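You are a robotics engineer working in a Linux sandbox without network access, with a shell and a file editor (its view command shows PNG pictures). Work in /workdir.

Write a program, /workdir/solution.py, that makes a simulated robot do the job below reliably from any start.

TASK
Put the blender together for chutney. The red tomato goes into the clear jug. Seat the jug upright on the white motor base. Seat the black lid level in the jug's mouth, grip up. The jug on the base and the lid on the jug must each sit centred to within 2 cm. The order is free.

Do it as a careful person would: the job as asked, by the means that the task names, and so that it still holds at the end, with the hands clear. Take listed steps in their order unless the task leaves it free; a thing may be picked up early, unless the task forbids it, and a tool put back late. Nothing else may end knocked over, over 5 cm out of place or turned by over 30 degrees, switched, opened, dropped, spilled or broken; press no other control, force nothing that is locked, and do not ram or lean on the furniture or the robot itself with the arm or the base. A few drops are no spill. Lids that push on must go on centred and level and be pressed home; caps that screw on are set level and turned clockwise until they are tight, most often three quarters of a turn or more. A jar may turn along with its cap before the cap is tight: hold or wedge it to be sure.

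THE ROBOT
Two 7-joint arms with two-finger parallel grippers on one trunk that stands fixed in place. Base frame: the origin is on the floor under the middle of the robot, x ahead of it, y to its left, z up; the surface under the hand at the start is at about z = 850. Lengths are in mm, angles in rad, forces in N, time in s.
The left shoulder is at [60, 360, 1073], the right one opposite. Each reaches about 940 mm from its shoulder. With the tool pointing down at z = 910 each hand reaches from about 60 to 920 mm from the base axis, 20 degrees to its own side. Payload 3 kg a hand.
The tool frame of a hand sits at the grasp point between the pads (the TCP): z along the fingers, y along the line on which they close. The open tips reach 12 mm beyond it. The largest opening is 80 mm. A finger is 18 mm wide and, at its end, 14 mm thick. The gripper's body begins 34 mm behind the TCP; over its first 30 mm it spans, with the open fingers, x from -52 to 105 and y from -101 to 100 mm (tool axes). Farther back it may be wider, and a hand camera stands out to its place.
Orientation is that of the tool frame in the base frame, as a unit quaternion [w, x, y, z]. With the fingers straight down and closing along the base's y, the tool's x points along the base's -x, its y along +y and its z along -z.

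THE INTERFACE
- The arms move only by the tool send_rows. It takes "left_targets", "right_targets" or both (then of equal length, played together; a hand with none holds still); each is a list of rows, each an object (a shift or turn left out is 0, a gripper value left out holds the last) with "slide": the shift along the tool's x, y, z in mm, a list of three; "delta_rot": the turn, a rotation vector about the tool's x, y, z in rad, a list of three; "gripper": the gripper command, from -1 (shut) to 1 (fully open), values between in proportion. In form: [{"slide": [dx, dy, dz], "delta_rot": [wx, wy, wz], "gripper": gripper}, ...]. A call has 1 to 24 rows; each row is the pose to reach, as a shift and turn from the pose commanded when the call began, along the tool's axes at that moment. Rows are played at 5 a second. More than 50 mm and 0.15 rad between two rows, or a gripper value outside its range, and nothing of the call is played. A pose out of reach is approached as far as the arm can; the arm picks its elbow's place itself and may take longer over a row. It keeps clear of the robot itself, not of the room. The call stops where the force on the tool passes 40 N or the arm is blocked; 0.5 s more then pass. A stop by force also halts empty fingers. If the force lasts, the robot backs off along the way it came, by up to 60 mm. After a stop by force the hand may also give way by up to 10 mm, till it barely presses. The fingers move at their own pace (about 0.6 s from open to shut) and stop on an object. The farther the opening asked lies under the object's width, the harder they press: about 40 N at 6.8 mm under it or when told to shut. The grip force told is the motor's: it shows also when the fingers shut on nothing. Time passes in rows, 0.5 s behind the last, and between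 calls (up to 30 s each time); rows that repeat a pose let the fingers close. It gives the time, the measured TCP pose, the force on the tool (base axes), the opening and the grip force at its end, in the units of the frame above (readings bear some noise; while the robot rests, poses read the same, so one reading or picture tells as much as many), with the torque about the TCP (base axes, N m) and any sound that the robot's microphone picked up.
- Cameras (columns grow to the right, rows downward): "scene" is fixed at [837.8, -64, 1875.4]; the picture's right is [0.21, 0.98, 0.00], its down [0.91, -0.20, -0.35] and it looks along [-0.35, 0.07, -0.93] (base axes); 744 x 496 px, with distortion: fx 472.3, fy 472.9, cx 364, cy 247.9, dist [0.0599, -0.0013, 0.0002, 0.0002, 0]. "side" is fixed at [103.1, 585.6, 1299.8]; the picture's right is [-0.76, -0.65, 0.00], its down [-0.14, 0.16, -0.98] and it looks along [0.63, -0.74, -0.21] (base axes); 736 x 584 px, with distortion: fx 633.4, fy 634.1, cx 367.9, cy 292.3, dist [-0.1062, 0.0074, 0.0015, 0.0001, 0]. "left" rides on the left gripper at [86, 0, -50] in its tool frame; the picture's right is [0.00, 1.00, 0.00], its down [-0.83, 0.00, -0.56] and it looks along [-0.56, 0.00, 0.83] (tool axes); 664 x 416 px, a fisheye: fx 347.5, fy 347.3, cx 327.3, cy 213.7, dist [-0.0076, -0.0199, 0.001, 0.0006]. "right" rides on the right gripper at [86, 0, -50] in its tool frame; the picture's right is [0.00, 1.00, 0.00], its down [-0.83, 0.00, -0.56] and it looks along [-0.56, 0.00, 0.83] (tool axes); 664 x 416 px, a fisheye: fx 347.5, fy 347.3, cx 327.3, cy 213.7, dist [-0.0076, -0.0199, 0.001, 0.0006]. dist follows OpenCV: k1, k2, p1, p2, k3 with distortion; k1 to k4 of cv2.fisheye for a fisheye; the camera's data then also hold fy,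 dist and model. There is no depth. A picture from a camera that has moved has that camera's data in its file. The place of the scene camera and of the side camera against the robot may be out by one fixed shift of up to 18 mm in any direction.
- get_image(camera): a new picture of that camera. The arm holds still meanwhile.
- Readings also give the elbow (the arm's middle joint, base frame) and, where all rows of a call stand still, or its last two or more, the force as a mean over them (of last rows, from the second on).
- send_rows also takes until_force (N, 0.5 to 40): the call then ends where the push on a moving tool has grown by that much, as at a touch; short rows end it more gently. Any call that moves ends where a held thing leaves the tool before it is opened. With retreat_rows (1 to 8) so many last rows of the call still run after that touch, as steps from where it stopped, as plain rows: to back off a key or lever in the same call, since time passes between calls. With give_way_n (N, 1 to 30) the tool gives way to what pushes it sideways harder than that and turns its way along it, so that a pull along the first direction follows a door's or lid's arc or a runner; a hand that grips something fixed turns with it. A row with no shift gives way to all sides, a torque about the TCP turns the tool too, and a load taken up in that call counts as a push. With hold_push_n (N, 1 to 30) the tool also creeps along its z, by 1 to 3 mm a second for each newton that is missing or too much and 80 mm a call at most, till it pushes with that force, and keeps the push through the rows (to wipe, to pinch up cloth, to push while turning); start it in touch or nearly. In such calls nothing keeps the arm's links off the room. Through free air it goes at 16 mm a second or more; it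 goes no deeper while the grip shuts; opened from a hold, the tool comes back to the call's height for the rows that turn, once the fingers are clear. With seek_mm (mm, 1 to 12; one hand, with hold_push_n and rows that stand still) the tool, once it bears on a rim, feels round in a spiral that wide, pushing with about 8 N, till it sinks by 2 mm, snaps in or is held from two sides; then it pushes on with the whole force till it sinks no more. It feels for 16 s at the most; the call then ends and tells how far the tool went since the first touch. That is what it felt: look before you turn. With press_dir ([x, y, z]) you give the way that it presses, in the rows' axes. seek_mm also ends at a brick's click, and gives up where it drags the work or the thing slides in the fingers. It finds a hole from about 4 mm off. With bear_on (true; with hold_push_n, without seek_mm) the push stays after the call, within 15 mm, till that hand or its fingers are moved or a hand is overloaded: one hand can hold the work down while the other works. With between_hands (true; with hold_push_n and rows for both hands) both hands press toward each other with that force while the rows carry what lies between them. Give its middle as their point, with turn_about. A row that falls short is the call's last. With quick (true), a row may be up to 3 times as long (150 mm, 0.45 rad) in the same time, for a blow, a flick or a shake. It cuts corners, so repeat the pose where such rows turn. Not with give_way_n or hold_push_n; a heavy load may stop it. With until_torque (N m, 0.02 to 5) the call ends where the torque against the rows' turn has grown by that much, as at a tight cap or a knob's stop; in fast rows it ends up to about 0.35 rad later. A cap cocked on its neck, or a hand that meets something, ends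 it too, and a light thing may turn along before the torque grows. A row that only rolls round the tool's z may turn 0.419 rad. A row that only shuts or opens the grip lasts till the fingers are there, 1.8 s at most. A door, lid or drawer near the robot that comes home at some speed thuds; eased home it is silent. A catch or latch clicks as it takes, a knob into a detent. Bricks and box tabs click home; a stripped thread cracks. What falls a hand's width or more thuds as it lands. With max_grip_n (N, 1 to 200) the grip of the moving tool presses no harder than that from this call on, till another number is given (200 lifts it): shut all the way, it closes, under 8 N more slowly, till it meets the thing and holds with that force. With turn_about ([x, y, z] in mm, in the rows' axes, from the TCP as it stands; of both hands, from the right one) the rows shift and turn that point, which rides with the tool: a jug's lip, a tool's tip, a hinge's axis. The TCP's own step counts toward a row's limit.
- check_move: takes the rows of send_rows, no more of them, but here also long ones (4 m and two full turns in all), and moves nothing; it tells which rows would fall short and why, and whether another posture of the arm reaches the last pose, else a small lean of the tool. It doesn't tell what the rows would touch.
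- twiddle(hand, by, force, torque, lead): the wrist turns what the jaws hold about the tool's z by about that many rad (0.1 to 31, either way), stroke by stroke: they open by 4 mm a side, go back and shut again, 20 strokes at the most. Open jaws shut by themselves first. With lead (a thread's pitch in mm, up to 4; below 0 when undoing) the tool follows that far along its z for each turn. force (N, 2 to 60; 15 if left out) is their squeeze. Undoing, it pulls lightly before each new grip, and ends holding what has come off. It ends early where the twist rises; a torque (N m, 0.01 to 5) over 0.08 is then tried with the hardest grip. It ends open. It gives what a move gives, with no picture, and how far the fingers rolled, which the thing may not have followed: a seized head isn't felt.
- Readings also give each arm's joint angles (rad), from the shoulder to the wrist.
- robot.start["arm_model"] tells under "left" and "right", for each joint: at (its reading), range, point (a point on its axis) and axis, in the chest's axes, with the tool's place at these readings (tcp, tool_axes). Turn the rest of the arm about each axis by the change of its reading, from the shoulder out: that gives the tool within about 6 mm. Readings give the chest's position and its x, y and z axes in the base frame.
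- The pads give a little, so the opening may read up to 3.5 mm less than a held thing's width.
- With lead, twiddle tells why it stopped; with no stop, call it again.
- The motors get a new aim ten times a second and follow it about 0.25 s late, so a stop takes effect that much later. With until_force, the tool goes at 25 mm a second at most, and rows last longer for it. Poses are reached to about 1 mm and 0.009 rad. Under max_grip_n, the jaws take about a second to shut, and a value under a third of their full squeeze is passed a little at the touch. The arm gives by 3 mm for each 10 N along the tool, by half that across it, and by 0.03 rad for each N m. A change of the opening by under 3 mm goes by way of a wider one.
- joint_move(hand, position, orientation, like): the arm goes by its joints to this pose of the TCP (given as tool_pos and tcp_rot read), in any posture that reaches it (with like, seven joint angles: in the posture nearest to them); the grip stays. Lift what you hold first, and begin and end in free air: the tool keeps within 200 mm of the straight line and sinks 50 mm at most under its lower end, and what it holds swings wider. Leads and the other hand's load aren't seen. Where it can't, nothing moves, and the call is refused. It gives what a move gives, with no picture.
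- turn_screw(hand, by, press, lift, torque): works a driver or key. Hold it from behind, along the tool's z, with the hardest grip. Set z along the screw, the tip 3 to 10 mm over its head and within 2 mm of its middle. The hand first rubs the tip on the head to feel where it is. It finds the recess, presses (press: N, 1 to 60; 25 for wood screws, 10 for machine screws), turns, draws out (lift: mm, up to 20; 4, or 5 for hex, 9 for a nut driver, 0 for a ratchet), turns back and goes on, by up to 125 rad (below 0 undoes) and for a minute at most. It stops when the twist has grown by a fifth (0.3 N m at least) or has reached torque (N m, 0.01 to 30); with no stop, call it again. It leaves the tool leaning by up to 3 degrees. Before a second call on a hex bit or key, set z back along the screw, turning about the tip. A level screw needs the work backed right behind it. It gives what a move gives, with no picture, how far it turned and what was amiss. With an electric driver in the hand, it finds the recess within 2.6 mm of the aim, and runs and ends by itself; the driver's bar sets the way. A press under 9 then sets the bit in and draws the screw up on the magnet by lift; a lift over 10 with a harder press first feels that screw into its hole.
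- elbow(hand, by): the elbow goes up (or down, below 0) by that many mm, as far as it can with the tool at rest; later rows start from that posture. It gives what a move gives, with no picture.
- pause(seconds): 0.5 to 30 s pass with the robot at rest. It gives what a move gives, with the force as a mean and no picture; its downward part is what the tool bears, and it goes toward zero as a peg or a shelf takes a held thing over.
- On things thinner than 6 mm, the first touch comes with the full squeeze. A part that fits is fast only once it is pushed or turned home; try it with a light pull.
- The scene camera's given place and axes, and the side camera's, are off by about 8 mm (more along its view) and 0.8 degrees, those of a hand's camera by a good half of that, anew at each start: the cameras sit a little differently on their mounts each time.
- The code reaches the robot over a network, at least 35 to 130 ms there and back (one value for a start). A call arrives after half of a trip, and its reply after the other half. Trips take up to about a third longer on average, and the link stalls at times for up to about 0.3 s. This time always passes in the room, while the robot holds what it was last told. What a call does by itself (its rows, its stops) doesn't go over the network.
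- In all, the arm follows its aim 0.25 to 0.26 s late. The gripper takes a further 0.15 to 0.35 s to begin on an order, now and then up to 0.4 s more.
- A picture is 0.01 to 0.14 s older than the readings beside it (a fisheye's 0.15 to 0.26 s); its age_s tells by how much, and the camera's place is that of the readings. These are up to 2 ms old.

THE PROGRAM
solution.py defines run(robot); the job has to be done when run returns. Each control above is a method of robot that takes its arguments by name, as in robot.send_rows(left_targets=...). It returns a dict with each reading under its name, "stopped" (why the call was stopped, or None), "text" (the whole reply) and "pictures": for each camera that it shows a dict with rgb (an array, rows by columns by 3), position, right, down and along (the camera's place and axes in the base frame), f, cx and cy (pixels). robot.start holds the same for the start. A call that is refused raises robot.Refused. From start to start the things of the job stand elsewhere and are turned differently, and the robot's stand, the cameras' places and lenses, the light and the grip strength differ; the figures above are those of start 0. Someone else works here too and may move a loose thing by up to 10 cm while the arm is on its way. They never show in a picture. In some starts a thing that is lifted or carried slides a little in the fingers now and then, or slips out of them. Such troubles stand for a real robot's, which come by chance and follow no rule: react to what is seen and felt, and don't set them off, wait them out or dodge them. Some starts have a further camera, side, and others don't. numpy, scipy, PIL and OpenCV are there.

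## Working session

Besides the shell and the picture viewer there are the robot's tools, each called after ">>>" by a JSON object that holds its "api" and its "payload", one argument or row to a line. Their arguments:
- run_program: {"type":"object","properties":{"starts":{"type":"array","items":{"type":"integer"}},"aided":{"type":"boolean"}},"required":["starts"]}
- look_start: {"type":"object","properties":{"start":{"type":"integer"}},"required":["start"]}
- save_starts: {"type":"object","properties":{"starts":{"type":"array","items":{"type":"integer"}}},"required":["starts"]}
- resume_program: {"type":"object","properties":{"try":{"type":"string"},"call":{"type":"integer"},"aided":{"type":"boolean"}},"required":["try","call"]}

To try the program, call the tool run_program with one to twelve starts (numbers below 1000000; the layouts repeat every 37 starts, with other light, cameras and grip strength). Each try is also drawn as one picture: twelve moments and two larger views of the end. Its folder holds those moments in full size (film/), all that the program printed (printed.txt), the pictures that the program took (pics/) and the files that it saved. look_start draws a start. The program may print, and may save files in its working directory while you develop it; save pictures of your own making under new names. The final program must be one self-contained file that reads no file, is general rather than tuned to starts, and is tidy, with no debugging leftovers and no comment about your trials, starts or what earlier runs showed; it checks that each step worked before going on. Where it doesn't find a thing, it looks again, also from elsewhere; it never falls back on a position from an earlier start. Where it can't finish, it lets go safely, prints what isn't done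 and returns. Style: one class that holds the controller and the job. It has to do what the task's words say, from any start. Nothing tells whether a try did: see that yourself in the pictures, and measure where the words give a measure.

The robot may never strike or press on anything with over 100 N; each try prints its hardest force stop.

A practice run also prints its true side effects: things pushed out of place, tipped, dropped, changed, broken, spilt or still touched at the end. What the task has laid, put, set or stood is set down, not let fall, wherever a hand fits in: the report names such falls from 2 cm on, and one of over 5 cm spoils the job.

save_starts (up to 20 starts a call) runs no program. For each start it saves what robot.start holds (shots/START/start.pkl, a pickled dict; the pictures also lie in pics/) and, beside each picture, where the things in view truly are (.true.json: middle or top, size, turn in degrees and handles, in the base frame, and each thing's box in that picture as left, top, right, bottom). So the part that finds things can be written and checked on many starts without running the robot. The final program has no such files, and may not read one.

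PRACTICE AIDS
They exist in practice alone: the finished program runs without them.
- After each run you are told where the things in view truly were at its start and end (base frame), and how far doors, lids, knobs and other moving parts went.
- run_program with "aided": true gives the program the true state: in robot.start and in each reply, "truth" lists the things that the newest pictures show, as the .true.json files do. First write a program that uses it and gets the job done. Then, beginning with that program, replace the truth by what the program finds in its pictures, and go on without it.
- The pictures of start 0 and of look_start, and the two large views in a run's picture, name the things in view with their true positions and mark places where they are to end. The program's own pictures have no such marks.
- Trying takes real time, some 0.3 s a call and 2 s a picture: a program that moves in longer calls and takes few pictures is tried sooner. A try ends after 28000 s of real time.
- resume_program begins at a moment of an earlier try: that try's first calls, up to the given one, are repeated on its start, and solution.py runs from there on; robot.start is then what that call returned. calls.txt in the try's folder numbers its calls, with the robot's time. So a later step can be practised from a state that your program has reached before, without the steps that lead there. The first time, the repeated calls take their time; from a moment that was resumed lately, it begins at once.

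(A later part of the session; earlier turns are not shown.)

```bash
cd /workdir; ls; ls dev; cat dev/build.sh; wc -l dev/p*.py; cat dev/p1_head.py dev/p2_geo.py
```

```text
__pycache__
dev
pics
runs
shots
solution.py
start0
viz
build.sh
cam.py
clean.py
data.py
dims.py
e1.py
e2.py
e3.py
e4.py
kettle_probe.py
kin.py
lib.py
looks.py
mont.py
mounts.pkl
offplan.py
old
ov.py
p1_head.py
p2_geo.py
p3_vis.py
p4_ctl.py
p5_see.py
p6_job.py
p7_log.py
pr.sh
proto.py
pv.py
r1.py
r2.py
rp.py
sheet.py
shots.py
sm.py
sub.py
t1.py
t10.py
t11.py
t12.py
t2.py
t20.py
t21.py
t3.py
t4.py
t5.py
t6.py
t7.py
t8.py
t9.py
tr.py
#!/bin/bash
cd /workdir/dev; cat p1_head.py p2_geo.py p3_vis.py p4_ctl.py p5_see.py p6_job.py > clean.py
if [ "$1" = log ]; then cat clean.py p7_log.py > ../solution.py; else cp clean.py ../solution.py; fi
python -m pyflakes clean.py 2>/dev/null; python -c "import ast;ast.parse(open('/workdir/solution.py').read())"; wc -l ../solution.py
   94 dev/p1_head.py
  136 dev/p2_geo.py
  203 dev/p3_vis.py
  278 dev/p4_ctl.py
  172 dev/p5_see.py
  228 dev/p6_job.py
   57 dev/p7_log.py
  118 dev/proto.py
   11 dev/pv.py
 1297 total
"""Puts the blender together: tomato into the jug, jug onto the motor base, lid into the jug.

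Things are found by fitting their round outlines to the pictures. The same fits tell how each
camera sits on its mount and how a thing hangs in the fingers. Routes are chosen on the arm model.

Lengths are in mm and angles in rad, in the robot's base frame. A thing's place is the middle of
its underside, and its x axis points to its handle. A hand pose is a vector (x, y, z, yaw, lean,
roll): yaw is the side on which the hand camera stands, lean tips the fingers from straight down
toward that side, and roll tips the line on which they close.
"""
from contextlib import suppress

import cv2
import numpy as np
from scipy.spatial.transform import Rotation

X, Y, Z = UPRIGHT = np.eye(3)
DEG = np.pi / 180
COMPASS = np.stack([np.cos(np.arange(24) * 15 * DEG), np.sin(np.arange(24) * 15 * DEG)], 1)
HANDS = ("right", "left")
CAMERAS = HANDS + ("scene", "side")
BYSTANDERS = ("kettle", "timer")
THINGS = ("base", "jug", "lid", "tomato") + BYSTANDERS
ROUNDS = 12
LOOKS = 6
WORST_COST = 25.0
CELL = 6.0
HOVER = 22.0
HAND_EYE, HAND_SIGHT = np.array([86, 0, -50]), np.array([-0.559, 0, 0.829])

# Sizes; heights count from a thing's underside.
COUNTER = 850.0
TOMATO_GRIP = 31.0
JUG_FLOOR, JUG_HEIGHT, WALL_RADIUS, WALL_TAPER = 22.0, 205.0, 67.5, 2.5 * DEG
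BASE_HEIGHT = 150.0
LID_TOP, LID_PLUG = 25.0, 12.0

# The steps in their order. Each thing goes on a support, at a height, within some play, and is set
# down with a press. The fingers go round it at about a lean and an opening, squeeze, and then read
# within widths.
STEPS = {
    "tomato": dict(support="jug", height=JUG_FLOOR, play=35, press=0,
                   lean=0, opening=80, squeeze=15, widths=(45, 72)),
    "jug": dict(support="base", height=BASE_HEIGHT, play=9, press=2,
                lean=30 * DEG, opening=44, squeeze=200, widths=(1, 14)),
    "lid": dict(support="jug", height=JUG_HEIGHT - LID_PLUG, play=9, press=12,
                lean=15 * DEG, opening=80, squeeze=200, widths=(42, 58)),
}

# Upright cylinders that cover each thing: (offset toward its handle, radius, height).
COLUMNS = {
    "base": [(0, 104, 110), (0, 76, 132), (0, 58, 156)],
    "lid": [(0, 74, 26), (0, 28, 40)],
    "jug": [(0, 72, 206), (100, 20, 188)],
    "tomato": [(0, 34, 60)],
    "kettle": [(0, 92, 60), (0, 78, 222), (-15, 20, 246), (112, 26, 206), (-62, 22, 215)],
    "timer": [(0, 34, 62)],
}

# Spheres (x, y, z, radius) that cover a carried thing, in its own frame.
LOADS = {
    "lid": np.array([(*60 * way, 13, 13) for way in COMPASS[::2]]),
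    "jug": np.array([(*44 * way, 9, 9) for way in COMPASS[::3]]
                    + [(0, 0, 85, 64), (0, 0, 150, 70), (108, 0, 100, 13), (108, 0, 165, 13)]),
    "tomato": np.array([(0, 0, 28, 30)]),
}

# The radius within which a carried thing hides the room.
SHADOWS = {"lid": 76, "jug": 58, "tomato": 38}

# The parts by whose outlines a thing is known: (picture layer, contrast, kind, shape).
GLASS = ("tint", 0.025, "outside", [(69.8, 203.2), (60.3, 46)])
FOOT_IN_COLLAR = ("dark", 0.25, "outside", [(51.3, 27.5), (55.1, 6), (55.1, -2.5)])
OUTLINES = {
    "base": [("dark", 0.5, "outside", [(55.1, 156), (55.1, 147.5)]),
             ("dark", 0.5, "inside", [(52.2, 155.7), (46.2, 148.1)]),
             ("dark", 0.5, "outside", [(14.6, 148.1)])],
    "lid": [("dark", 0.5, "outside", [(73.3, 19.5), (73.3, 11.6)])],
    "jug": [("dark", 0.25, "outside", [(51.3, 27.5), (51.3, 0)]), GLASS],
    "tomato": [("red", 0.25, "outside", [(20, 47), (29, 36), (31.5, 26), (29, 15), (20, 5)])],
    "kettle": [("dark", 0.3, "outside", [(57, 210)]),
               ("dark", 0.3, "outside", [(57, 210), (88, 14), (88, 0)])],
    "timer": [("red", 0.25, "outside", [(21, 55), (26, 50), (26, 42)])],
}
HANDLES = {
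    "jug": [("dark", 0.25, "tube", [(r, z, 8.6) for r, z in (
        (75.5, 74.7), (99.3, 85.1), (107.6, 98.8), (107.9, 130), (107.8, 161.5), (100.4, 174.3), (82, 177.3))])],
    "kettle": [("dark", 0.3, "tube", [(r, z, 10.5) for r, z in (
        (85, 51), (115, 58), (124, 85), (121, 130), (119, 170), (100, 192), (70, 193))])],
}

# The least share of a thing's outlines that must fit, and how far (as a share) its sizes may be out.
MATCHES = {"base": 0.6, "lid": 0.65, "jug": 0.42, "tomato": 0.55, "kettle": 0.35, "timer": 0.55}
ROUGHNESS = {"base": 0.003, "lid": 0.003, "jug": 0.006, "tomato": 0.025, "kettle": 0.03, "timer": 0.03}


def require(condition, setback):
    if not condition:
        raise RuntimeError(setback)


# ---------------------------------------------------------------- poses and arm geometry

def wrap(angle):
    return (angle + np.pi) % (2 * np.pi) - np.pi


def unit(vectors):
    return vectors / np.linalg.norm(vectors, axis=-1, keepdims=True)


def heading(angle):
    """Level unit vectors at these angles."""
    return np.stack([np.cos(angle), np.sin(angle), np.zeros_like(angle, float)], -1)


def turn(axis, angle):
    """Rotation matrices about one unit axis, for any array of angles."""
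    k = np.cross(np.eye(3), axis)
    angle = np.asarray(angle, float)[..., None, None]
    return np.eye(3) + np.sin(angle) * k + (1 - np.cos(angle)) * (k @ k)


def make_pose(point, yaw, lean=0.0, roll=0.0):
    point = np.asarray(point, float)
    return np.stack(np.broadcast_arrays(*np.moveaxis(point, -1, 0), yaw, lean, roll), -1)


def shifted(pose, shift):
    shift = np.asarray(shift, float)
    return pose + np.concatenate([shift, np.zeros_like(shift)], -1)


def at_height(pose, z):
    return shifted(pose, (z - pose[..., 2:3]) * Z)


def tool_axes(pose):
    """The tool's axes, as the columns of a matrix."""
    return turn(Z, pose[..., 3]) @ turn(X, pose[..., 5]) @ turn(Y, -pose[..., 4]) * [1, -1, -1]


def pose_of(point, axes):
    roll = np.arcsin(np.clip(-axes[2, 1], -1, 1))
    yaw = np.arctan2(axes[0, 1], -axes[1, 1])
    fingers = (turn(Z, yaw) @ turn(X, roll)).T @ axes[:, 2]
    return make_pose(point, yaw, np.arctan2(fingers[0], -fingers[2]), roll)


def righting(axes):
    """The least turn that sets a thing with these axes upright."""
    return Rotation.from_quat([*np.cross(axes[:, 2], Z), 1 + axes[2, 2]])


def finger_depth(lean):
    """How far the TCP can go under a rim before the gripper's body meets it."""
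    return 34 * np.cos(lean) - 16 * np.sin(lean)


def shunning(yaws, tried):
    """A cost on yaws near those already tried."""
    return np.exp(-(wrap(yaws[:, None] - np.array(tried)) / (30 * DEG)) ** 2).sum(1)


def forward(arm, joints):
    """TCP, tool axes, joint points and joint axes for a batch of postures."""
    rot, shift = np.tile(np.eye(3), (len(joints), 1, 1)), np.zeros((len(joints), 3))
    points, axes = [], []
    for k, (point, axis) in enumerate(zip(arm["points"], arm["axes"])):
        points.append(rot @ point + shift)
        axes.append(rot @ axis)
        rot = rot @ turn(axis, joints[:, k] - arm["at"][k])
        shift = points[-1] - rot @ point
    return rot @ arm["tcp"] + shift, rot @ arm["tool"], np.stack(points, 1), np.stack(axes, 1)


def follow(arm, joints, point, axes, steps):
    """Moves postures to tool poses by the least joint motion, as the arm's own control does."""
    for _ in range(steps):
        tcp, tool, points, joint_axes = forward(arm, joints)
        jacobian = np.concatenate([np.cross(joint_axes, tcp[:, None] - points) / 1000, joint_axes], 2)
        twist = Rotation.from_matrix(axes @ tool.transpose(0, 2, 1)).as_rotvec()
        error = np.concatenate([(point - tcp) / 1000, twist], 1)
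        normal = jacobian.transpose(0, 2, 1) @ jacobian + 1e-4 * np.eye(6)
        step = (jacobian @ np.linalg.solve(normal, error[..., None]))[..., 0]
        step /= np.maximum(1, np.abs(step).max(1, keepdims=True) / 0.5)
        joints = np.clip(joints + step, arm["low"], arm["high"])
    return joints


# Spheres (x, y, z, radius) in the tool frame: open fingers, body, cameras, wrist.
FINGER_SPHERES = 4
HAND_SPHERES = np.array(
    [[0, side * y, z, r] for side in (-1, 1) for y, z, r in ((46, 0, 11), (54, -22, 12))]
    + [[0, y, z, r] for y in (-80, -40, 0, 40, 80) for z, r in ((-54, 20), (-78, 28))]
    + [[94, 0, -62, 25], [58, 0, -88, 13], [-46, 0, -70, 22], [0, 0, -130, 48], [0, 0, -200, 52],
       [0, 0, -245, 50], [-40, 40, -132, 34], [40, -40, -132, 34]], float)
FINGER_MASK = ((7, 4, 14), (9, -8, 14), (14, -20, 14), (24, -30, 16), (34, -40, 18))
ARM_RADII = np.array([65, 65, 64, 64, 62, 60, 48, 48, 58, 58.0])


def body_spheres(arm, joints, load=None):
    """Centres and radii of spheres that cover hand and arm, then those of the load."""
    tcp, tool, points, axes = forward(arm, joints)
    elbow, wrist = points[:, 3], points[:, 4]
    forearm = axes[:, 4] * np.sign(np.sum(axes[:, 4] * (wrist - elbow), 1, keepdims=True))
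    links = [points[:, 2], (points[:, 1] + points[:, 2]) / 2, elbow + 35 * axes[:, 3],
             elbow - 35 * axes[:, 3], wrist - 330 * forearm, wrist - 230 * forearm]
    links += [wrist - back * forearm + side * axes[:, 5]
              for back, side in ((110, 45), (110, -45), (0, 50), (0, -50))]
    to_base = tool.transpose(0, 2, 1)
    centres = [tcp[:, None] + HAND_SPHERES[:, :3] @ to_base, np.stack(links, 1)]
    radii = [HAND_SPHERES[:, 3], ARM_RADII]
    if load is not None:
        centres.append(tcp[:, None] + load[..., :3] @ to_base)
        radii.append(load[0, :, 3])
    return np.concatenate(centres, 1), np.concatenate(radii)


def clearance(centres, radii, columns):
    """Least gap between spheres and upright cylinders (x, y, radius, top), for each cylinder."""
    beside = np.hypot(centres[..., 0, None] - columns[:, 0], centres[..., 1, None] - columns[:, 1])
    beside, above = beside - columns[:, 2], centres[..., 2, None] - columns[:, 3]
    gap = np.hypot(np.maximum(beside, 0), np.maximum(above, 0)) + np.minimum(np.maximum(beside, above), 0)
    return (gap - radii[:, None]).min(1)


def grid(*values):
    """All combinations of the values, as flat arrays."""
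    return [g.ravel() for g in np.meshgrid(*[np.asarray(v, float) for v in values], indexing="ij")]
```

```bash
cd /workdir; cat dev/p4_ctl.py
```

```text
class BlenderJob:
    """Drives the two arms and does the job."""

    def __init__(self, robot):
        self.robot, self.reading = robot, robot.start
        self.cameras = list(robot.start["pictures"])
        self.belief = first_belief()
        self.things, self.doubted, self.held = {}, set(THINGS), None
        self.tried = {name: [] for name in STEPS}
        self.arms, self.roomy = {}, []
        chest, chest_axes = np.array(robot.start["chest position"]), np.array(robot.start["chest axes"])
        for hand in HANDS:
            model = robot.start["arm_model"][hand]
            low, high = np.array(model["range"]).T
            self.arms[hand] = dict(
                at=np.array(model["at"]), low=low, high=high,
                points=chest + np.array(model["point"]) @ chest_axes, axes=unit(np.array(model["axis"]) @ chest_axes),
                tcp=chest + np.array(model["tcp"]) @ chest_axes,
                tool=Rotation.from_matrix((np.array(model["tool_axes"]) @ chest_axes).T).as_matrix())
            centres, radii = body_spheres(self.arms[hand], self.joints(hand)[None])
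            self.roomy += [*np.column_stack([centres[0, :, :2], radii]), (*self.shoulder(hand)[:2], 100.0)]
        self.views = [self.view_of(camera, picture) for camera, picture in robot.start["pictures"].items()]

    # ------------------------------------------------------------ readings and motion

    def call(self, name, **arguments):
        try:
            reply = getattr(self.robot, name)(**arguments)
        except self.robot.Refused as refusal:
            raise RuntimeError(f"the robot refused: {refusal}") from refusal
        if "clock" in reply:
            self.reading = reply
        return reply

    def joints(self, hand):
        return np.array(self.reading[f"{hand}_joint angles"], float)

    def shoulder(self, hand):
        return self.arms[hand]["points"][0]

    def frame(self, hand):
        """The measured TCP and tool axes."""
        w, x, y, z = self.reading[f"{hand}_tcp_rot"]
        return np.array(self.reading[f"{hand}_tool_pos"], float), Rotation.from_quat([x, y, z, w]).as_matrix()

    def pose(self, hand):
        return pose_of(*self.frame(hand))

    def opening(self, hand):
        return self.reading[f"{hand}_opening"]

    def holding(self):
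        """Whether the fingers still stand as wide as the thing that they took."""
        low, high = STEPS[self.held["name"]]["widths"]
        return low < self.opening(self.held["hand"]) < high

    def send(self, hand, poses, **options):
        """Plays these poses as rows; tells whether they were stopped."""
        point, axes = self.frame(hand)
        twists = Rotation.from_matrix(axes.T @ tool_axes(poses)).as_rotvec()
        rows = [{"slide": slide.tolist(), "delta_rot": twist.tolist()}
                for slide, twist in zip((poses[:, :3] - point) @ axes, twists)]
        stopped = self.call("send_rows", **{f"{hand}_targets": rows}, **options)["stopped"]
        if self.held:
            require(self.holding(), f"the {self.held['name']} slipped out of the fingers")
        return bool(stopped)

    def span(self, hand, goal):
        start = self.pose(hand)
        way = goal - start
        way[3] = wrap(way[3])
        return start, way

    def move(self, hand, goal, step=36.0):
        """Goes to a pose in a straight line, easing in and out."""
        for _ in range(8):
            start, way = self.span(hand, goal)
            length = max(np.linalg.norm(way[:3]), 330 * np.abs(way[3:]).sum()) / step
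            pieces = max(1, np.ceil(length / 18))
            pace = np.array([0.3, 0.7] + [1] * int(length / pieces) + [0.6, 0.25, 0, 0])
            stopped = self.send(hand, start + np.outer(np.cumsum(pace) / pace.sum() / pieces, way))
            require(not stopped, f"the {hand} hand met something on its way")
            if pieces == 1:
                break
        require(np.linalg.norm(self.pose(hand)[:3] - goal[:3]) < 10, f"the {hand} hand fell short")

    def lift(self, hand, height, step=12.0):
        self.move(hand, shifted(self.pose(hand), height * Z), step)

    def feel(self, hand, goal, step=3.0):
        """Creeps toward a pose; tells whether the tool met something on the way."""
        for _ in range(8):
            start, way = self.span(hand, goal)
            count = max(1, int(np.ceil(np.linalg.norm(way[:3]) / step)))
            shares = np.minimum(np.arange(1, min(count + 2, 24) + 1) / count, 1)
            if self.send(hand, start + np.outer(shares, way), until_force=3.5):
                return True
            if shares[-1] == 1:
                break
        return False

    def bear(self, hand, force):
        """From a touch, sinks or eases off until the tool presses down with this force."""
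        for _ in range(8):
            missing = force - self.call("pause", seconds=1.0)[f"{hand}_contact_force"][2]
            if abs(missing) < 2 + 0.1 * force:
                break
            self.send(hand, np.array([shifted(self.pose(hand), -np.clip(missing / 2.5, -3.5, 3.5) * Z)] * 3))

    def grip(self, hand, opening, force=200):
        rows = [{"gripper": opening / 40 - 1}] * (7 if force < 200 else 3)
        self.call("send_rows", **{f"{hand}_targets": rows}, max_grip_n=force)

    def swing(self, plan):
        """Goes by the joints, through free air, to the first pose of a plan."""
        pose = plan["route"][0]
        x, y, z, w = Rotation.from_matrix(tool_axes(pose)).as_quat()
        reply = self.call("joint_move", hand=plan["hand"], position=pose[:3].tolist(),
                          orientation=[w, x, y, z], like=plan["joints"].tolist())
        require(not reply["stopped"], f"the {plan['hand']} arm met something on its way")

    # ------------------------------------------------------------ planning

    def columns(self, without=()):
        """The known things as upright cylinders (x, y, radius, top)."""
        found = []
        for name, thing in self.things.items():
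            for reach, radius, top in COLUMNS[name] if name not in without else []:
                x, y, z = thing["at"] + reach * thing["axes"][:, 0]
                found.append((x, y, radius, z + top))
        return np.array(found).reshape(-1, 4)

    def ceiling(self):
        """A height that nothing on the counter passes."""
        return self.columns()[:, 3].max(initial=COUNTER + 250)

    def strain(self, hand, joints, columns, room, load=None):
        """The cost of postures: near things, near joint limits, or outside the room known free."""
        arm = self.arms[hand]
        centres, radii = body_spheres(arm, joints, load)
        gap = clearance(centres, radii, columns).min(1, initial=100)
        bulk = slice(FINGER_SPHERES, len(HAND_SPHERES) + len(ARM_RADII))
        height = (centres[:, bulk, 2] - radii[bulk]).min(1) - COUNTER
        beyond = (centres[..., :2] @ COMPASS.T + radii[:, None] - room).max((1, 2))
        slack = np.minimum(joints - arm["low"], arm["high"] - joints).min(1)
        excess = [(28 - gap) / 12, (22 - height) / 8, beyond / 55, (0.5 - slack) / 0.22, (1 - joints[:, 3]) / 0.2]
        return np.sum(np.maximum(excess, 0) ** 3, 0)

    def seeds(self, hand, poses, swivel):
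        """Postures from which to solve for these poses, the elbow swung aside by swivel."""
        arm = self.arms[hand]
        sense = np.sign(arm["axes"][:, 2])
        aim, rest = poses[:, :3] - self.shoulder(hand), arm["tcp"] - self.shoulder(hand)
        bearing = np.arctan2(aim[:, 1], aim[:, 0])
        rest_turn = np.arctan2(rest[1], rest[0]) - pose_of(arm["tcp"], arm["tool"])[3]
        joints = np.tile([0, 0.3, 0, 1.7, 0, 1.2, 0], (len(poses), 1))
        joints[:, 0], joints[:, 2] = (bearing + swivel) * sense[0], -swivel * sense[2]
        middle = (arm["low"][6] + arm["high"][6]) / 2
        joints[:, 6] = middle + wrap(arm["at"][6] + (poses[:, 3] - bearing + rest_turn) * sense[6] - middle)
        return np.clip(joints, arm["low"], arm["high"])

    def in_reach(self, hand, routes):
        fingers = tool_axes(routes)[..., 2]
        aim = routes[..., :3] - 207 * fingers - self.shoulder(hand)
        along = np.sum(aim * fingers, -1)
        across = np.linalg.norm(aim - along[..., None] * fingers, axis=-1)
        return (np.hypot(along, across - 88) < 716).all(1)

    def plan(self, hand, routes, costs, legs, best=None):
        """Plays routes (n, poses, 6) on the arm model; gives the best plan, or the one passed in.

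        legs holds for each leg its obstacles and, route by route, the spheres that ride in the tool
        frame. An empty hand swings to the first pose in a posture of choice; a full one is there.
        """
        arm, now, limit = self.arms[hand], self.joints(hand), best["cost"] if best else WORST_COST
        discs = np.vstack([self.roomy, self.columns()[:, :3]])
        room = (discs[:, :2] @ COMPASS.T + discs[:, 2:]).max(0)
        index = np.flatnonzero(self.in_reach(hand, routes) & (costs < limit))
        if not len(index):
            return best
        if self.held:
            entry, worst = np.tile(now, (len(index), 1)), np.zeros(len(index))
        else:
            index, swivel = np.repeat(index, 3), np.tile([-0.9, 0, 0.9], len(index))
            first = routes[index, 0]
            entry = follow(arm, self.seeds(hand, first, swivel), first[:, :3], tool_axes(first), 12)
            worst = np.max([self.strain(hand, now + share * (entry - now), self.columns(), room)
                            for share in np.linspace(0.15, 1, 7)], 0)
        joints, ways = entry, np.diff(routes, axis=1)
        for leg, (columns, loads) in enumerate(legs):
            length = max(np.linalg.norm(ways[index, leg, :3], axis=1).max() / 45, np.abs(ways[index, leg, 3:]).max() * 4)
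            for share in np.linspace(0, 1, int(length) + 2)[1:]:
                pose = routes[index, leg] + share * ways[index, leg]
                joints = follow(arm, joints, pose[:, :3], tool_axes(pose), 3)
                missed = np.linalg.norm(forward(arm, joints)[0] - pose[:, :3], axis=1) > 3
                strain = self.strain(hand, joints, columns, room, None if loads is None else loads[index])
                worst = np.maximum(worst, strain + WORST_COST * missed)
                fair = worst + costs[index] < limit
                if not fair.any():
                    return best
                index, joints, entry, worst = index[fair], joints[fair], entry[fair], worst[fair]
        total = worst + costs[index] + 0.03 * np.abs(entry - now).sum(1)
        k = np.argmin(total)
        return dict(hand=hand, route=routes[index[k]], joints=entry[k], cost=total[k]) if total[k] < limit else best

    def plan_visit(self, hands, poses, costs):
        """Plans a swing to the best of these poses that lies high over the counter."""
        best, too_low = None, poses[:, 2] < self.ceiling() + 60
        for hand in hands:
            best = self.plan(hand, np.stack([poses] * 2, 1), costs + WORST_COST * too_low, [(self.columns(), None)], best)
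        require(best, "no free way through the air")
        return best

    def park(self, hand):
        """Takes a hand out of the way, its camera on the counter."""
        pose = make_pose(self.shoulder(hand) * [1, 0.9, 0] + [340, 0, COUNTER + 470], np.pi)
        if np.linalg.norm(self.pose(hand)[:3] - pose[:3]) > 20:
            self.swing(self.plan_visit([hand], pose[None], np.zeros(1)))

    def begin(self, plan):
        """Parks the other hand and swings to the start of a plan."""
        self.park(HANDS[1 - HANDS.index(plan["hand"])])
        self.swing(plan)

    def grasps(self, name, lean):
        """The poses with this lean in which the fingers can take a thing, and their costs."""
        thing = self.things[name]
        yaw, side = grid(np.arange(0, 360, 15) * DEG, [-1, 1] if name == "jug" else [0])
        costs = shunning(yaw, self.tried[name]) + ((lean - STEPS[name]["lean"]) / (28 * DEG)) ** 2
        if name == "tomato":
            offset = TOMATO_GRIP * Z
        elif name == "lid":
            tip_depth, tip_lead = 12 * np.cos(lean) + 9 * np.sin(lean), max(12 * np.sin(lean) - 9 * np.cos(lean), 0)
            offset = (LID_TOP + tip_depth - 4) * Z - tip_lead / 2 * heading(yaw)
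        else:
            handle, wall = np.arctan2(*thing["axes"][1::-1, 0]), yaw + side * np.pi / 2
            offset = WALL_RADIUS * heading(wall) + (JUG_HEIGHT - min(18, finger_depth(lean) - 4)) * Z
            handle_unseen = np.minimum((wrap(yaw - handle) / (65 * DEG)) ** 4, 2.5)
            costs += handle_unseen + WORST_COST * (np.abs(wrap(wall - handle)) < 35 * DEG)
        point = thing["at"] + righting(thing["axes"]).inv().apply(offset)
        return make_pose(point, yaw, lean, -side * WALL_TAPER), costs

    def plan_step(self, hand, name, foot, axes, grasps, costs, best=None):
        """Plans to take a thing in one of these grasps to its seat, turning it on the way if that helps.

        The route runs through: back from the grasp, above it, the grasp, lifted, over the seat, placed.
        """
        support = STEPS[name]["support"]
        index, change, extra, kept_lean = grid(np.arange(len(grasps)), np.arange(-120, 121, 20) * DEG, [0, 90],
                                               [0, 1] if name == "tomato" else [1])
        grasp, costs = grasps[index.astype(int)], costs[index.astype(int)]
        seat, top = self.seat(name), self.things[support]["at"][2] + max(c[2] for c in COLUMNS[support])
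        if name == "tomato":
            seat = seat + (JUG_HEIGHT - JUG_FLOOR - TOMATO_GRIP - finger_depth(0)) * Z
        offset = (turn(Z, change) @ (grasp[:, :3] - foot)[..., None])[..., 0]
        placed = make_pose(seat + offset, grasp[:, 3] + change, grasp[:, 4] * kept_lean, grasp[:, 5])
        over = shifted(placed, (top + 24 - seat[2] + extra)[:, None] * Z)
        above = at_height(grasp, np.maximum(over[:, 2:3], grasp[:, 2:3] + 50))
        back = shifted(above, -40 * tool_axes(grasp)[..., 2])
        routes = np.stack([back, above, grasp, at_height(grasp, over[:, 2:3]), over, placed], 1)
        loads = np.tile(LOADS[name].astype(float), (len(grasp), 1, 1))
        loads[..., :3] = (foot + LOADS[name][:, :3] @ axes.T - grasp[:, None, :3]) @ tool_axes(grasp)
        others = self.columns([name, "tomato"])
        legs = [(others, None)] * 3 + [(others, loads), (self.columns([name, "tomato", support]), None)]
        costs = costs + 0.15 * np.abs(change) + extra / 40 + 2 * np.abs(placed[:, 4]) * (name == "tomato")
        begin = 2 if self.held else 0
        return self.plan(hand, routes[:, begin:], costs, legs[begin:], best)

    def choose(self, name):
        """The best hand, grasp and route for a step."""
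        thing, best = self.things[name], None
        for lean in np.array([0, 15, 25, 35, 42, 49, 55, 62]) * DEG:
            for hand in HANDS:
                best = self.plan_step(hand, name, thing["at"], thing["axes"], *self.grasps(name, lean), best)
        require(best, f"no hand can bring the {name} to its place")
        return best
```

```bash
cd /workdir; cat dev/p5_see.py dev/p7_log.py
```

```text
    # ------------------------------------------------------------ seeing

    def view_of(self, camera, picture, spheres=()):
        """A picture made ready for use, with the robot's own parts and these spheres blanked out."""
        spheres = list(spheres)
        for hand in HANDS:
            if hand == camera:
                point, axes = self.frame(hand)
                spheres += [(*point + axes @ [0, side * (self.opening(hand) / 2 + y), z], radius)
                            for side in (-1, 1) for y, z, radius in FINGER_MASK]
            else:
                centres, radii = body_spheres(self.arms[hand], self.joints(hand)[None])
                spheres += list(np.column_stack([centres[0], radii]))
        return make_view(camera, picture, np.array(spheres))

    def look(self, camera, past_load=True):
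        load = [(*self.load()[0] + 20 * Z, SHADOWS[self.held["name"]])] if self.held and past_load else []
        return self.view_of(camera, self.call("get_image", camera=camera)["pictures"][camera], load)

    def true_up(self, view):
        """Corrects a view by what is known of its camera's mount."""
        eye, axes = view["given"]
        view["mount"] = self.belief[0][SLOTS[view["camera"]]]
        view["axes"] = axes @ Rotation.from_rotvec(-view["mount"][3:]).as_matrix()
        view["eye"] = eye - view["axes"] @ view["mount"][:3]

    def blur(self, view, point):
        """How far a point seen in this view may be out, from what is not known of the mount."""
        slot, effect = SLOTS[view["camera"]], mount_effect(view, point)
        return np.sqrt(np.diag(effect @ self.belief[1][slot, slot] @ effect.T).max())

    def measure(self, name, view, foot, axes, reach):
        """Fits a standing thing to a view, within about reach of this pose; None if it isn't there."""
        self.true_up(view)
        blur, up = self.blur(view, foot), raised(foot)
        tilt = 0.04 if up and name != "tomato" else 1e-4
        spin = 0.1 if name in HANDLES else 1e-4
        parts = body_parts(name, foot) + HANDLES.get(name, [])
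        foot, axes = hunt(view, parts, foot, axes, foot, (reach + blur, reach + blur, blur + 4 * up, tilt, tilt, spin))
        found = fit(view, parts, foot, axes, (40, 40, 40, tilt, tilt, spin))
        between_fingers = np.linalg.norm(foot - view["eye"]) < 150
        return found if found["match"] > MATCHES[name] * (0.6 if between_fingers else 1) else None

    def keep(self, name, belief, axes):
        self.belief = belief
        self.things[name] = dict(axes=axes)
        for other, thing in self.things.items():
            thing["at"] = belief[0][SLOTS[other]]

    def expect(self, name, foot, axes):
        """Notes where a thing should now stand, until a look confirms it."""
        self.keep(name, renewed(self.belief, name, foot), righting(axes).as_matrix() @ axes)
        self.doubted.add(name)

    def track(self, name, view):
        """Finds a standing thing again near its known place; tells whether it is there."""
        thing = self.things[name]
        found = self.measure(name, view, thing["at"], thing["axes"], 7)
        if found is None:
            return False
        moved = renewed(self.belief, name, [*found["at"][:2], thing["at"][2]])
        for belief in [moved] if raised(thing["at"]) else [self.belief, moved]:
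            if belief := fused(belief, name, view, found):
                self.keep(name, belief, found["axes"])
                return True
        return False

    def sight(self, name, hand):
        """Looks whether a thing still stands where it did; other things in view help to true up the camera."""
        view = self.look(hand)
        for other in ("base", "jug", "lid"):
            covered = other == "base" and raised(self.things["jug"]["at"])
            if other != name and other not in self.doubted and not covered and not raised(self.things[other]["at"]):
                self.track(other, view)
        return self.track(name, view)

    def likely_places(self, name, views, floor):
        """The places on a level where most views agree that the thing shows."""
        xs, ys = np.arange(100, 1150, CELL), np.arange(-1000, 1000, CELL)
        feet = np.stack(np.broadcast_arrays(xs[:, None], ys, floor), -1)
        parts, votes = body_parts(name, feet[0, 0]), 0
        for view in views:
            self.true_up(view)
            score = np.array([likeness(view, parts, row, UPRIGHT, 4, 16) for row in feet], np.float32)
            size = 2 * int(1 + 1.5 * self.blur(view, feet.mean((0, 1))) / CELL) + 1
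            disc = cv2.getStructuringElement(cv2.MORPH_ELLIPSE, (size, size))
            votes = votes + np.maximum(cv2.dilate(score, disc), 0) ** 2
        votes, places = cv2.GaussianBlur(votes, (0, 0), 1), []
        for _ in range(3):
            places.append(feet.reshape(-1, 3)[np.argmax(votes)])
            votes[np.linalg.norm(feet - places[-1], axis=-1) < 70] = 0
        return places

    def facing(self, name, views, foot):
        """A thing's axes, by the side on which its handle shows."""
        if name not in HANDLES:
            return UPRIGHT
        turns, votes = turn(Z, np.arange(0, 360, 4) * DEG), 0
        for view in views:
            spread = [4 + self.blur(view, foot)] * 2 + [0] * 4
            seen, _ = hunt(view, body_parts(name, foot), foot, UPRIGHT, foot, spread)
            votes = votes + np.maximum(likeness(view, HANDLES[name], np.tile(seen, (90, 1)), turns, 6), 0) ** 2
        return turns[np.argmax(votes)]

    def find(self, name, views):
        """Searches the views for a thing. Gives the likeliest place and whether it surely is there."""
        guesses = []
        for floor in [COUNTER, self.seat(name)[2]] if self.tried.get(name) else [COUNTER]:
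            for foot in self.likely_places(name, views, floor):
                axes = self.facing(name, views, foot)
                fits = [(view, self.measure(name, view, foot, axes, 5)) for view in views]
                fits = sorted((pair for pair in fits if pair[1]), key=lambda pair: np.trace(pair[1]["doubt"]))
                belief, used = renewed(self.belief, name, foot), []
                for view, found in fits:
                    if better := fused(belief, name, view, found):
                        belief = better
                        used.append(dict(found, camera=view["camera"]))
                guesses.append((sum(found["match"] for found in used), foot, belief, used))
        _, foot, belief, used = max(guesses, key=lambda guess: guess[0])
        sure = len(used) > 1 and (name not in STEPS or any(found["camera"] in HANDS for found in used))
        if sure:
            self.keep(name, belief, used[0]["axes"])
        return foot, sure

    def inspect(self, target, tried, slant=0.0):
        """Looks down at a point with a hand's camera, at about this slant and from a side not yet tried."""
        yaw, lean, distance = grid(np.arange(0, 360, 30) * DEG, np.arange(-10, 81, 15) * DEG, range(320, 680, 70))
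        axes = tool_axes(make_pose(target, yaw, lean))
        points = target - axes @ HAND_EYE - distance[:, None] * (axes @ HAND_SIGHT)
        askew = np.arccos(-axes[:, 2] @ HAND_SIGHT) - slant
        costs = (askew / (20 * DEG)) ** 2 + (distance - 320) / 100 + 3 * shunning(yaw, tried)
        plan = self.plan_visit(HANDS, make_pose(points, yaw, lean), costs)
        tried.append(plan["route"][0, 3])
        self.begin(plan)
        self.views.append(self.look(plan["hand"]))
        return self.views[-1]

    def examine(self, name):
        """Looks closely, from two sides if need be, whether a thing is where it is thought to be."""
        foot, tried, found = self.things[name]["at"], [], False
        slant = 40 * DEG if name == "lid" and raised(foot) else 0.0
        for _ in range(2):
            found |= self.track(name, self.inspect(foot + 0.7 * COLUMNS[name][0][2] * Z, tried, slant))
            if found and (not raised(foot) or self.seated(name)):
                break
        return found

    def search(self, name):
        """Searches the counter for a thing, looking again from elsewhere; tells whether it was found."""
        tried = []
        for look in range(2 if name in BYSTANDERS else LOOKS):
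            hint, sure = self.find(name, self.views[-6:])
            if sure and (not raised(self.things[name]["at"]) or self.examine(name)):
                return True
            if look == 0:
                for hand in HANDS:
                    self.park(hand)
                self.views += [self.look(camera) for camera in self.cameras]
            elif name not in BYSTANDERS:
                across = self.shoulder(HANDS[look // 2 % 2]) * [0, 0.6, 0] + [680, 0, COUNTER]
                with suppress(RuntimeError):
                    self.inspect(hint if look % 2 else across, tried)
        return False

    def survey(self):
        """Makes sure of each thing whose place is in doubt."""
        for name in THINGS:
            if name in self.doubted:
                found = name in self.things and self.examine(name) or self.search(name)
                require(found or name in BYSTANDERS, f"the {name} is nowhere to be seen standing")
                self.doubted.remove(name)


# ---- development logging (not part of the final program)
import pickle, time, functools
np.set_printoptions(suppress=True, linewidth=220, precision=1)
LOG = open('log.txt', 'w'); PICS = []; TRUTH = {}; NCALL = [0]
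def log(*a): print(*a, file=LOG); LOG.flush()
def true_pose(name):
    T = TRUTH
    try:
        if name == 'tomato': return np.array(T['tomato']['centre']) - 26 * Z, Z
        if name == 'jug':
            a, b = np.array(T['blender jug_top']['top']), np.array(T["blender jug's rim_top"]['top']); u = unit(b - a); return a - 22 * u, u
        if name == 'lid': return np.array(T['blender lid']['centre']) - 19 * Z, None
        if name == 'base': return np.array(T["blender's base_top"]['top']) - 150 * Z, Z
    except KeyError: pass
def err(name, at, axes):
    t = true_pose(name); s = f'{at} tilt{axes[:2, 2] / DEG}'
    if t: s += f' ERR {at - t[0]}' + (f' {(axes[:2, 2] - t[1][:2]) / DEG}' if t[1] is not None else f" truetilt {TRUTH['blender lid']['tilt']}")
    return s
_fit = fit; LAST = {}
def fit(*a):
    LAST['g'] = LAST.get('f'); LAST['f'] = _fit(*a); return LAST['f']
class Logged(BlenderJob):
    def call(s, name, **a):
        NCALL[0] += 1
        r = super().call(name, **a)
        for t in r.get('truth', []): TRUTH[t['name'] + ('_top' if 'top' in t else '')] = t
        if name == 'get_image':
            c = a['camera']; PICS.append(dict(cam=c, pic=r['pictures'][c], truth=dict(TRUTH), read={k: v for k, v in s.reading.items() if k not in ('pictures', 'truth', 'text', 'arm_model')}, belief=s.belief, held=s.held and dict(s.held), things={k: dict(v) for k, v in s.things.items()}))
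            log(f'    #{NCALL[0]} pic {len(PICS) - 1} {c}')
        else:
            h = a.get('hand') or ('left' if 'left_targets' in a else 'right' if 'right_targets' in a else s.held['hand'])
            p = s.pose(h); heard = r.get('heard') or r.get('sound') or ''
            log(f"    #{NCALL[0]} {name[:5]}{'F' if 'until_force' in a else ''} {h[0]} t{r['clock']:.0f} {p[:3]} {p[3:] / DEG} F{r[h + '_contact_force']} op{r[h + '_opening']} {(r['stopped'] or '')[:90]} {heard}")
        return r
    def track(s, name, view):
        ok = super().track(name, view); t = s.things[name]
        log(f"  track {name} {view['camera']} {ok} m{LAST['f']['match']:.2f}", err(name, t['at'], t['axes']) if ok else ''); return ok
    def find(s, name, views):
        t0 = time.time(); r = super().find(name, views)
        log(f"  find {name} {len(views)} views {r} {time.time() - t0:.1f}s", err(name, s.things[name]['at'], s.things[name]['axes']) if r[1] else ''); return r
    def watch(s):
        r = super().watch()
        if s.held['name'] != 'tomato': log(f"  watch m{max(LAST['f']['match'], LAST['g']['match']):.2f} (stay {LAST['g']['match']:.2f})", err(s.held['name'], *r))
        return r
    def choose(s, name):
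        t0 = time.time(); p = super().choose(name); r = p['route']
        log(f"PLAN {name} {p['hand']} cost {p['cost']:.1f} {r[2, 3:] / DEG} -> {r[-1, 3:] / DEG} {time.time() - t0:.1f}s"); return p
    def recover(s):
        import sys; log('SETBACK', sys.exc_info()[1]); super().recover()
def run(robot):
    for t in robot.start.get('truth', []): TRUTH[t['name'] + ('_top' if 'top' in t else '')] = t
    j = Logged(robot); log('cameras', j.cameras)
    try: j.run()
    finally:
        log('END t', j.reading['clock'], j.undone()); pickle.dump(PICS, open('pics.pkl', 'wb'))
```

```bash
cd /workdir; cat dev/p6_job.py
```

```text
    # ------------------------------------------------------------ handling

    def seat(self, name):
        """Where a thing's underside is to rest."""
        support = self.things[STEPS[name]["support"]]
        return support["at"] + STEPS[name]["height"] * support["axes"][:, 2]

    def seated(self, name):
        """Whether a thing was last seen centred and level on its seat."""
        miss = (self.things[name]["at"] - self.seat(name)) * [1, 1, 0.7]
        return np.linalg.norm(miss) < STEPS[name]["play"] and righting(self.things[name]["axes"]).magnitude() < 3 * DEG

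    def load(self):
        """The held thing's place and axes, by how it last hung in the fingers."""
        point, tool = self.frame(self.held["hand"])
        return point + tool @ self.held["at"], tool @ self.held["axes"]

    def hang(self, foot, axes):
        point, tool = self.frame(self.held["hand"])
        self.held.update(at=(foot - point) @ tool, axes=tool.T @ axes)

    def watch(self):
        """Looks how the held jug or lid now hangs in the fingers; gives its place and axes."""
        name, hand = self.held["name"], self.held["hand"]
        if name != "tomato":
            view, parts = self.look(hand, past_load=False), OUTLINES[name] + HANDLES.get(name, [])
            self.true_up(view)
            spin = 0.08 if name in HANDLES else 1e-3
            hunted = hunt(view, parts, *self.load(), self.frame(hand)[0], (3, 3, 4, 0.08, 0.08, spin))
            stayed, slid = (fit(view, parts, *pose, (4, 4, 4, 0.03, 0.03, spin)) for pose in (self.load(), hunted))
            found = slid if slid["match"] > stayed["match"] + 0.06 else stayed
            if found["match"] > MATCHES[name] + 0.05:
                self.hang(found["at"], found["axes"])
        return self.load()

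    def hover(self, place):
        """Brings the held thing upright, with its underside at this place."""
        hand = self.held["hand"]
        for _ in range(4):
            (foot, axes), (point, tool) = self.watch(), self.frame(hand)
            fix = righting(axes if self.held["name"] != "tomato" else UPRIGHT)
            if np.linalg.norm(foot - place) < 1.5 and fix.magnitude() < 1 * DEG:
                break
            self.move(hand, pose_of(place + fix.apply(point - foot), fix.as_matrix() @ tool), 10)

    def pick(self, name, plan):
        """Follows a plan down to a thing, keeping an eye on it, then grips it and lifts it a little."""
        hand, step, planned = plan["hand"], STEPS[name], self.things[name]["at"]
        _, above, grasp = plan["route"][:3]

        def drift():
            require(self.sight(name, hand), f"the {name} is no longer where it was")
            shift = self.things[name]["at"] - planned
            require(np.linalg.norm(shift) < 25, f"the {name} has moved")
            return shift

        self.begin(plan)
        if step["opening"] < 80:
            self.grip(hand, step["opening"])
        shift = drift()
        self.move(hand, shifted(above, shift))
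        self.move(hand, shifted(grasp, shift + (65 if name == "tomato" else 42) * Z))
        shift = drift()
        self.move(hand, at_height(shifted(grasp, shift), self.pose(hand)[2]))
        if self.feel(hand, shifted(grasp, shift)):
            require(self.pose(hand)[2] < grasp[2] + shift[2] + 10, f"the fingers landed on the {name}")
            self.lift(hand, 1)
        require(np.linalg.norm(drift() - shift) < 7, f"the {name} has moved")
        self.grip(hand, 0, step["squeeze"])
        self.tried[name].append(grasp[3])
        self.held = dict(name=name, hand=hand, origin=self.things[name]["at"], way_back=[self.pose(hand)])
        self.hang(self.things[name]["at"], self.things[name]["axes"])
        require(self.holding(), f"the fingers missed the {name}")
        self.lift(hand, 30, 8)
        self.hover(self.held["origin"] + 30 * Z)

    def follow_support(self, name):
        """Looks for the held thing's support with one camera after another; tells how far it has moved."""
        support, before, views = STEPS[name]["support"], self.seat(name), []
        if not raised(self.things[support]["at"]):
            for camera in sorted(self.cameras, key=lambda camera: camera != self.held["hand"]):
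                views.append(self.look(camera))
                if self.track(support, views[-1]):
                    break
            else:
                self.find(support, views)
        return self.seat(name) - before

    def carry(self, name, hand):
        """Carries the held thing over its seat, stopping short of it to see that it is still there."""
        for _ in range(3):
            plan = self.plan_step(hand, name, *self.load(), self.pose(hand)[None], np.zeros(1))
            require(plan, f"no free way for the {name}")
            _, lifted, over, _ = plan["route"]
            short = over + (lifted - over) * 135 / max(135, np.linalg.norm((lifted - over)[:3]))
            for pose in (lifted, short):
                self.move(hand, pose, 25)
                self.held["way_back"].append(pose)
            shift = self.follow_support(name)
            if np.linalg.norm(shift) < 20:
                break
        self.move(hand, shifted(over, shift), 25)
        self.held["way_back"].append(self.pose(hand))

    def put_in(self, hand):
        """Lowers the tomato into the jug until the gripper's body rests on the rim."""
        require(self.sight("jug", hand), "the jug is no longer where it was")
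        jug, pose = self.things["jug"]["at"], self.pose(hand)
        mouth = make_pose(jug + (JUG_HEIGHT - finger_depth(pose[4])) * Z, *pose[3:])
        self.move(hand, at_height(mouth, pose[2]), 12)
        self.move(hand, shifted(mouth, 72 * Z), 12)
        touched = self.feel(hand, shifted(mouth, -10 * Z), 4)
        require(touched and self.pose(hand)[2] < mouth[2] + 10, "the tomato did not go into the jug's mouth")
        self.lift(hand, 2)
        require(self.sight("jug", hand) and np.linalg.norm(self.things["jug"]["at"] - jug) < 20, "the jug has moved")

    def lower(self, place, press):
        """Sets the held thing down at a place; tells how far above it the thing has come to rest."""
        hand = self.held["hand"]
        self.hover(place + HOVER * Z)
        require(self.feel(hand, shifted(self.pose(hand), -(HOVER + 10) * Z), 2), "nothing is there to set it on")
        self.bear(hand, press)
        return self.watch()[0][2] - place[2]

    def set_home(self, name, hand):
        """Seats the held jug or lid, trying all round the aim while it rides on the edge."""
        for offset in [*np.zeros((2, 3)), *6 * heading(np.array([0, 3, 1, 4, 2, 5]) * 60 * DEG)]:
            home = self.lower(self.seat(name) + offset, STEPS[name]["press"]) < 4.5
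            self.bear(hand, 1)
            if home:
                return
            self.lift(hand, HOVER - 6)
        raise RuntimeError(f"the {name} would not go home")

    def release(self):
        """Opens the fingers and notes where the held thing, and what is in it, should now be."""
        name, hand, (foot, axes) = self.held["name"], self.held["hand"], self.load()
        if self.holding():
            in_jug = name == "tomato" and np.linalg.norm((foot - self.seat(name))[:2]) < WALL_RADIUS
            self.expect(name, self.seat(name) if in_jug else foot, axes)
            if name == "jug":
                self.expect("tomato", self.seat("tomato"), UPRIGHT)
        self.held = None
        self.grip(hand, min(STEPS[name]["opening"], self.opening(hand) + (12 if name == "tomato" else 36)))

    def withdraw(self, hand):
        """Lifts an empty hand straight up over everything and draws it toward its shoulder."""
        pose, ceiling = self.pose(hand), self.ceiling()
        if pose[2] < ceiling + 60:
            with suppress(RuntimeError):
                self.move(hand, at_height(pose, max(pose[2], ceiling + 32)), 20)
            self.move(hand, at_height(shifted(pose, 0.15 * (self.shoulder(hand) - pose[:3])), ceiling + 80))
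        if self.opening(hand) < 78:
            self.grip(hand, 80)

    def put_back(self):
        """Returns the held thing along the way it came and sets it down."""
        hand, (grasp, *way) = self.held["hand"], self.held["way_back"]
        with suppress(RuntimeError):
            if way:
                self.move(hand, at_height(self.pose(hand), way[-1][2]), 12)
            for pose in way[::-1]:
                self.move(hand, pose, 25)
            self.move(hand, shifted(grasp, 40 * Z), 25)
            self.hover(self.held["origin"] + HOVER * Z)
        with suppress(RuntimeError):
            if self.feel(hand, shifted(self.pose(hand), (COUNTER - 10 - self.load()[0][2]) * Z)):
                self.bear(hand, 1)

    # ------------------------------------------------------------ the job

    def assemble(self, name):
        """Does one step, and leaves what it has touched in doubt until that has been looked at."""
        if name == "jug" and not raised(self.things["jug"]["at"]):
            self.doubted.add("base")
            self.survey()
        plan = self.choose(name)
        hand = plan["hand"]
        self.views = []
        self.doubted |= {name} | ({"tomato"} if name == "jug" else set())
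        self.pick(name, plan)
        self.carry(name, hand)
        try:
            if name == "tomato":
                self.put_in(hand)
            else:
                self.set_home(name, hand)
        except RuntimeError:
            self.doubted.add(STEPS[name]["support"])
            raise
        self.release()
        self.withdraw(hand)

    def recover(self):
        """Gets both hands empty and clear after a setback."""
        if self.held:
            if self.holding():
                self.put_back()
            self.release()
        for hand in HANDS:
            with suppress(RuntimeError):
                self.withdraw(hand)

    def undone(self):
        return [name for name in STEPS if name in self.doubted or not self.seated(name)]

    def run(self):
        for _ in range(ROUNDS):
            try:
                self.survey()
                if not self.undone():
                    break
                self.assemble(self.undone()[0])
            except RuntimeError as setback:
                print(f"Setback: {setback}.")
                self.recover()
        for hand in HANDS:
            with suppress(RuntimeError):
                self.park(hand)
        for name in self.undone():
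            print(f"Not done: the {name} is not seen in its place with the {STEPS[name]['support']}.")
        if not self.undone():
            print("The blender is put together.")


def run(robot):
    BlenderJob(robot).run()
```

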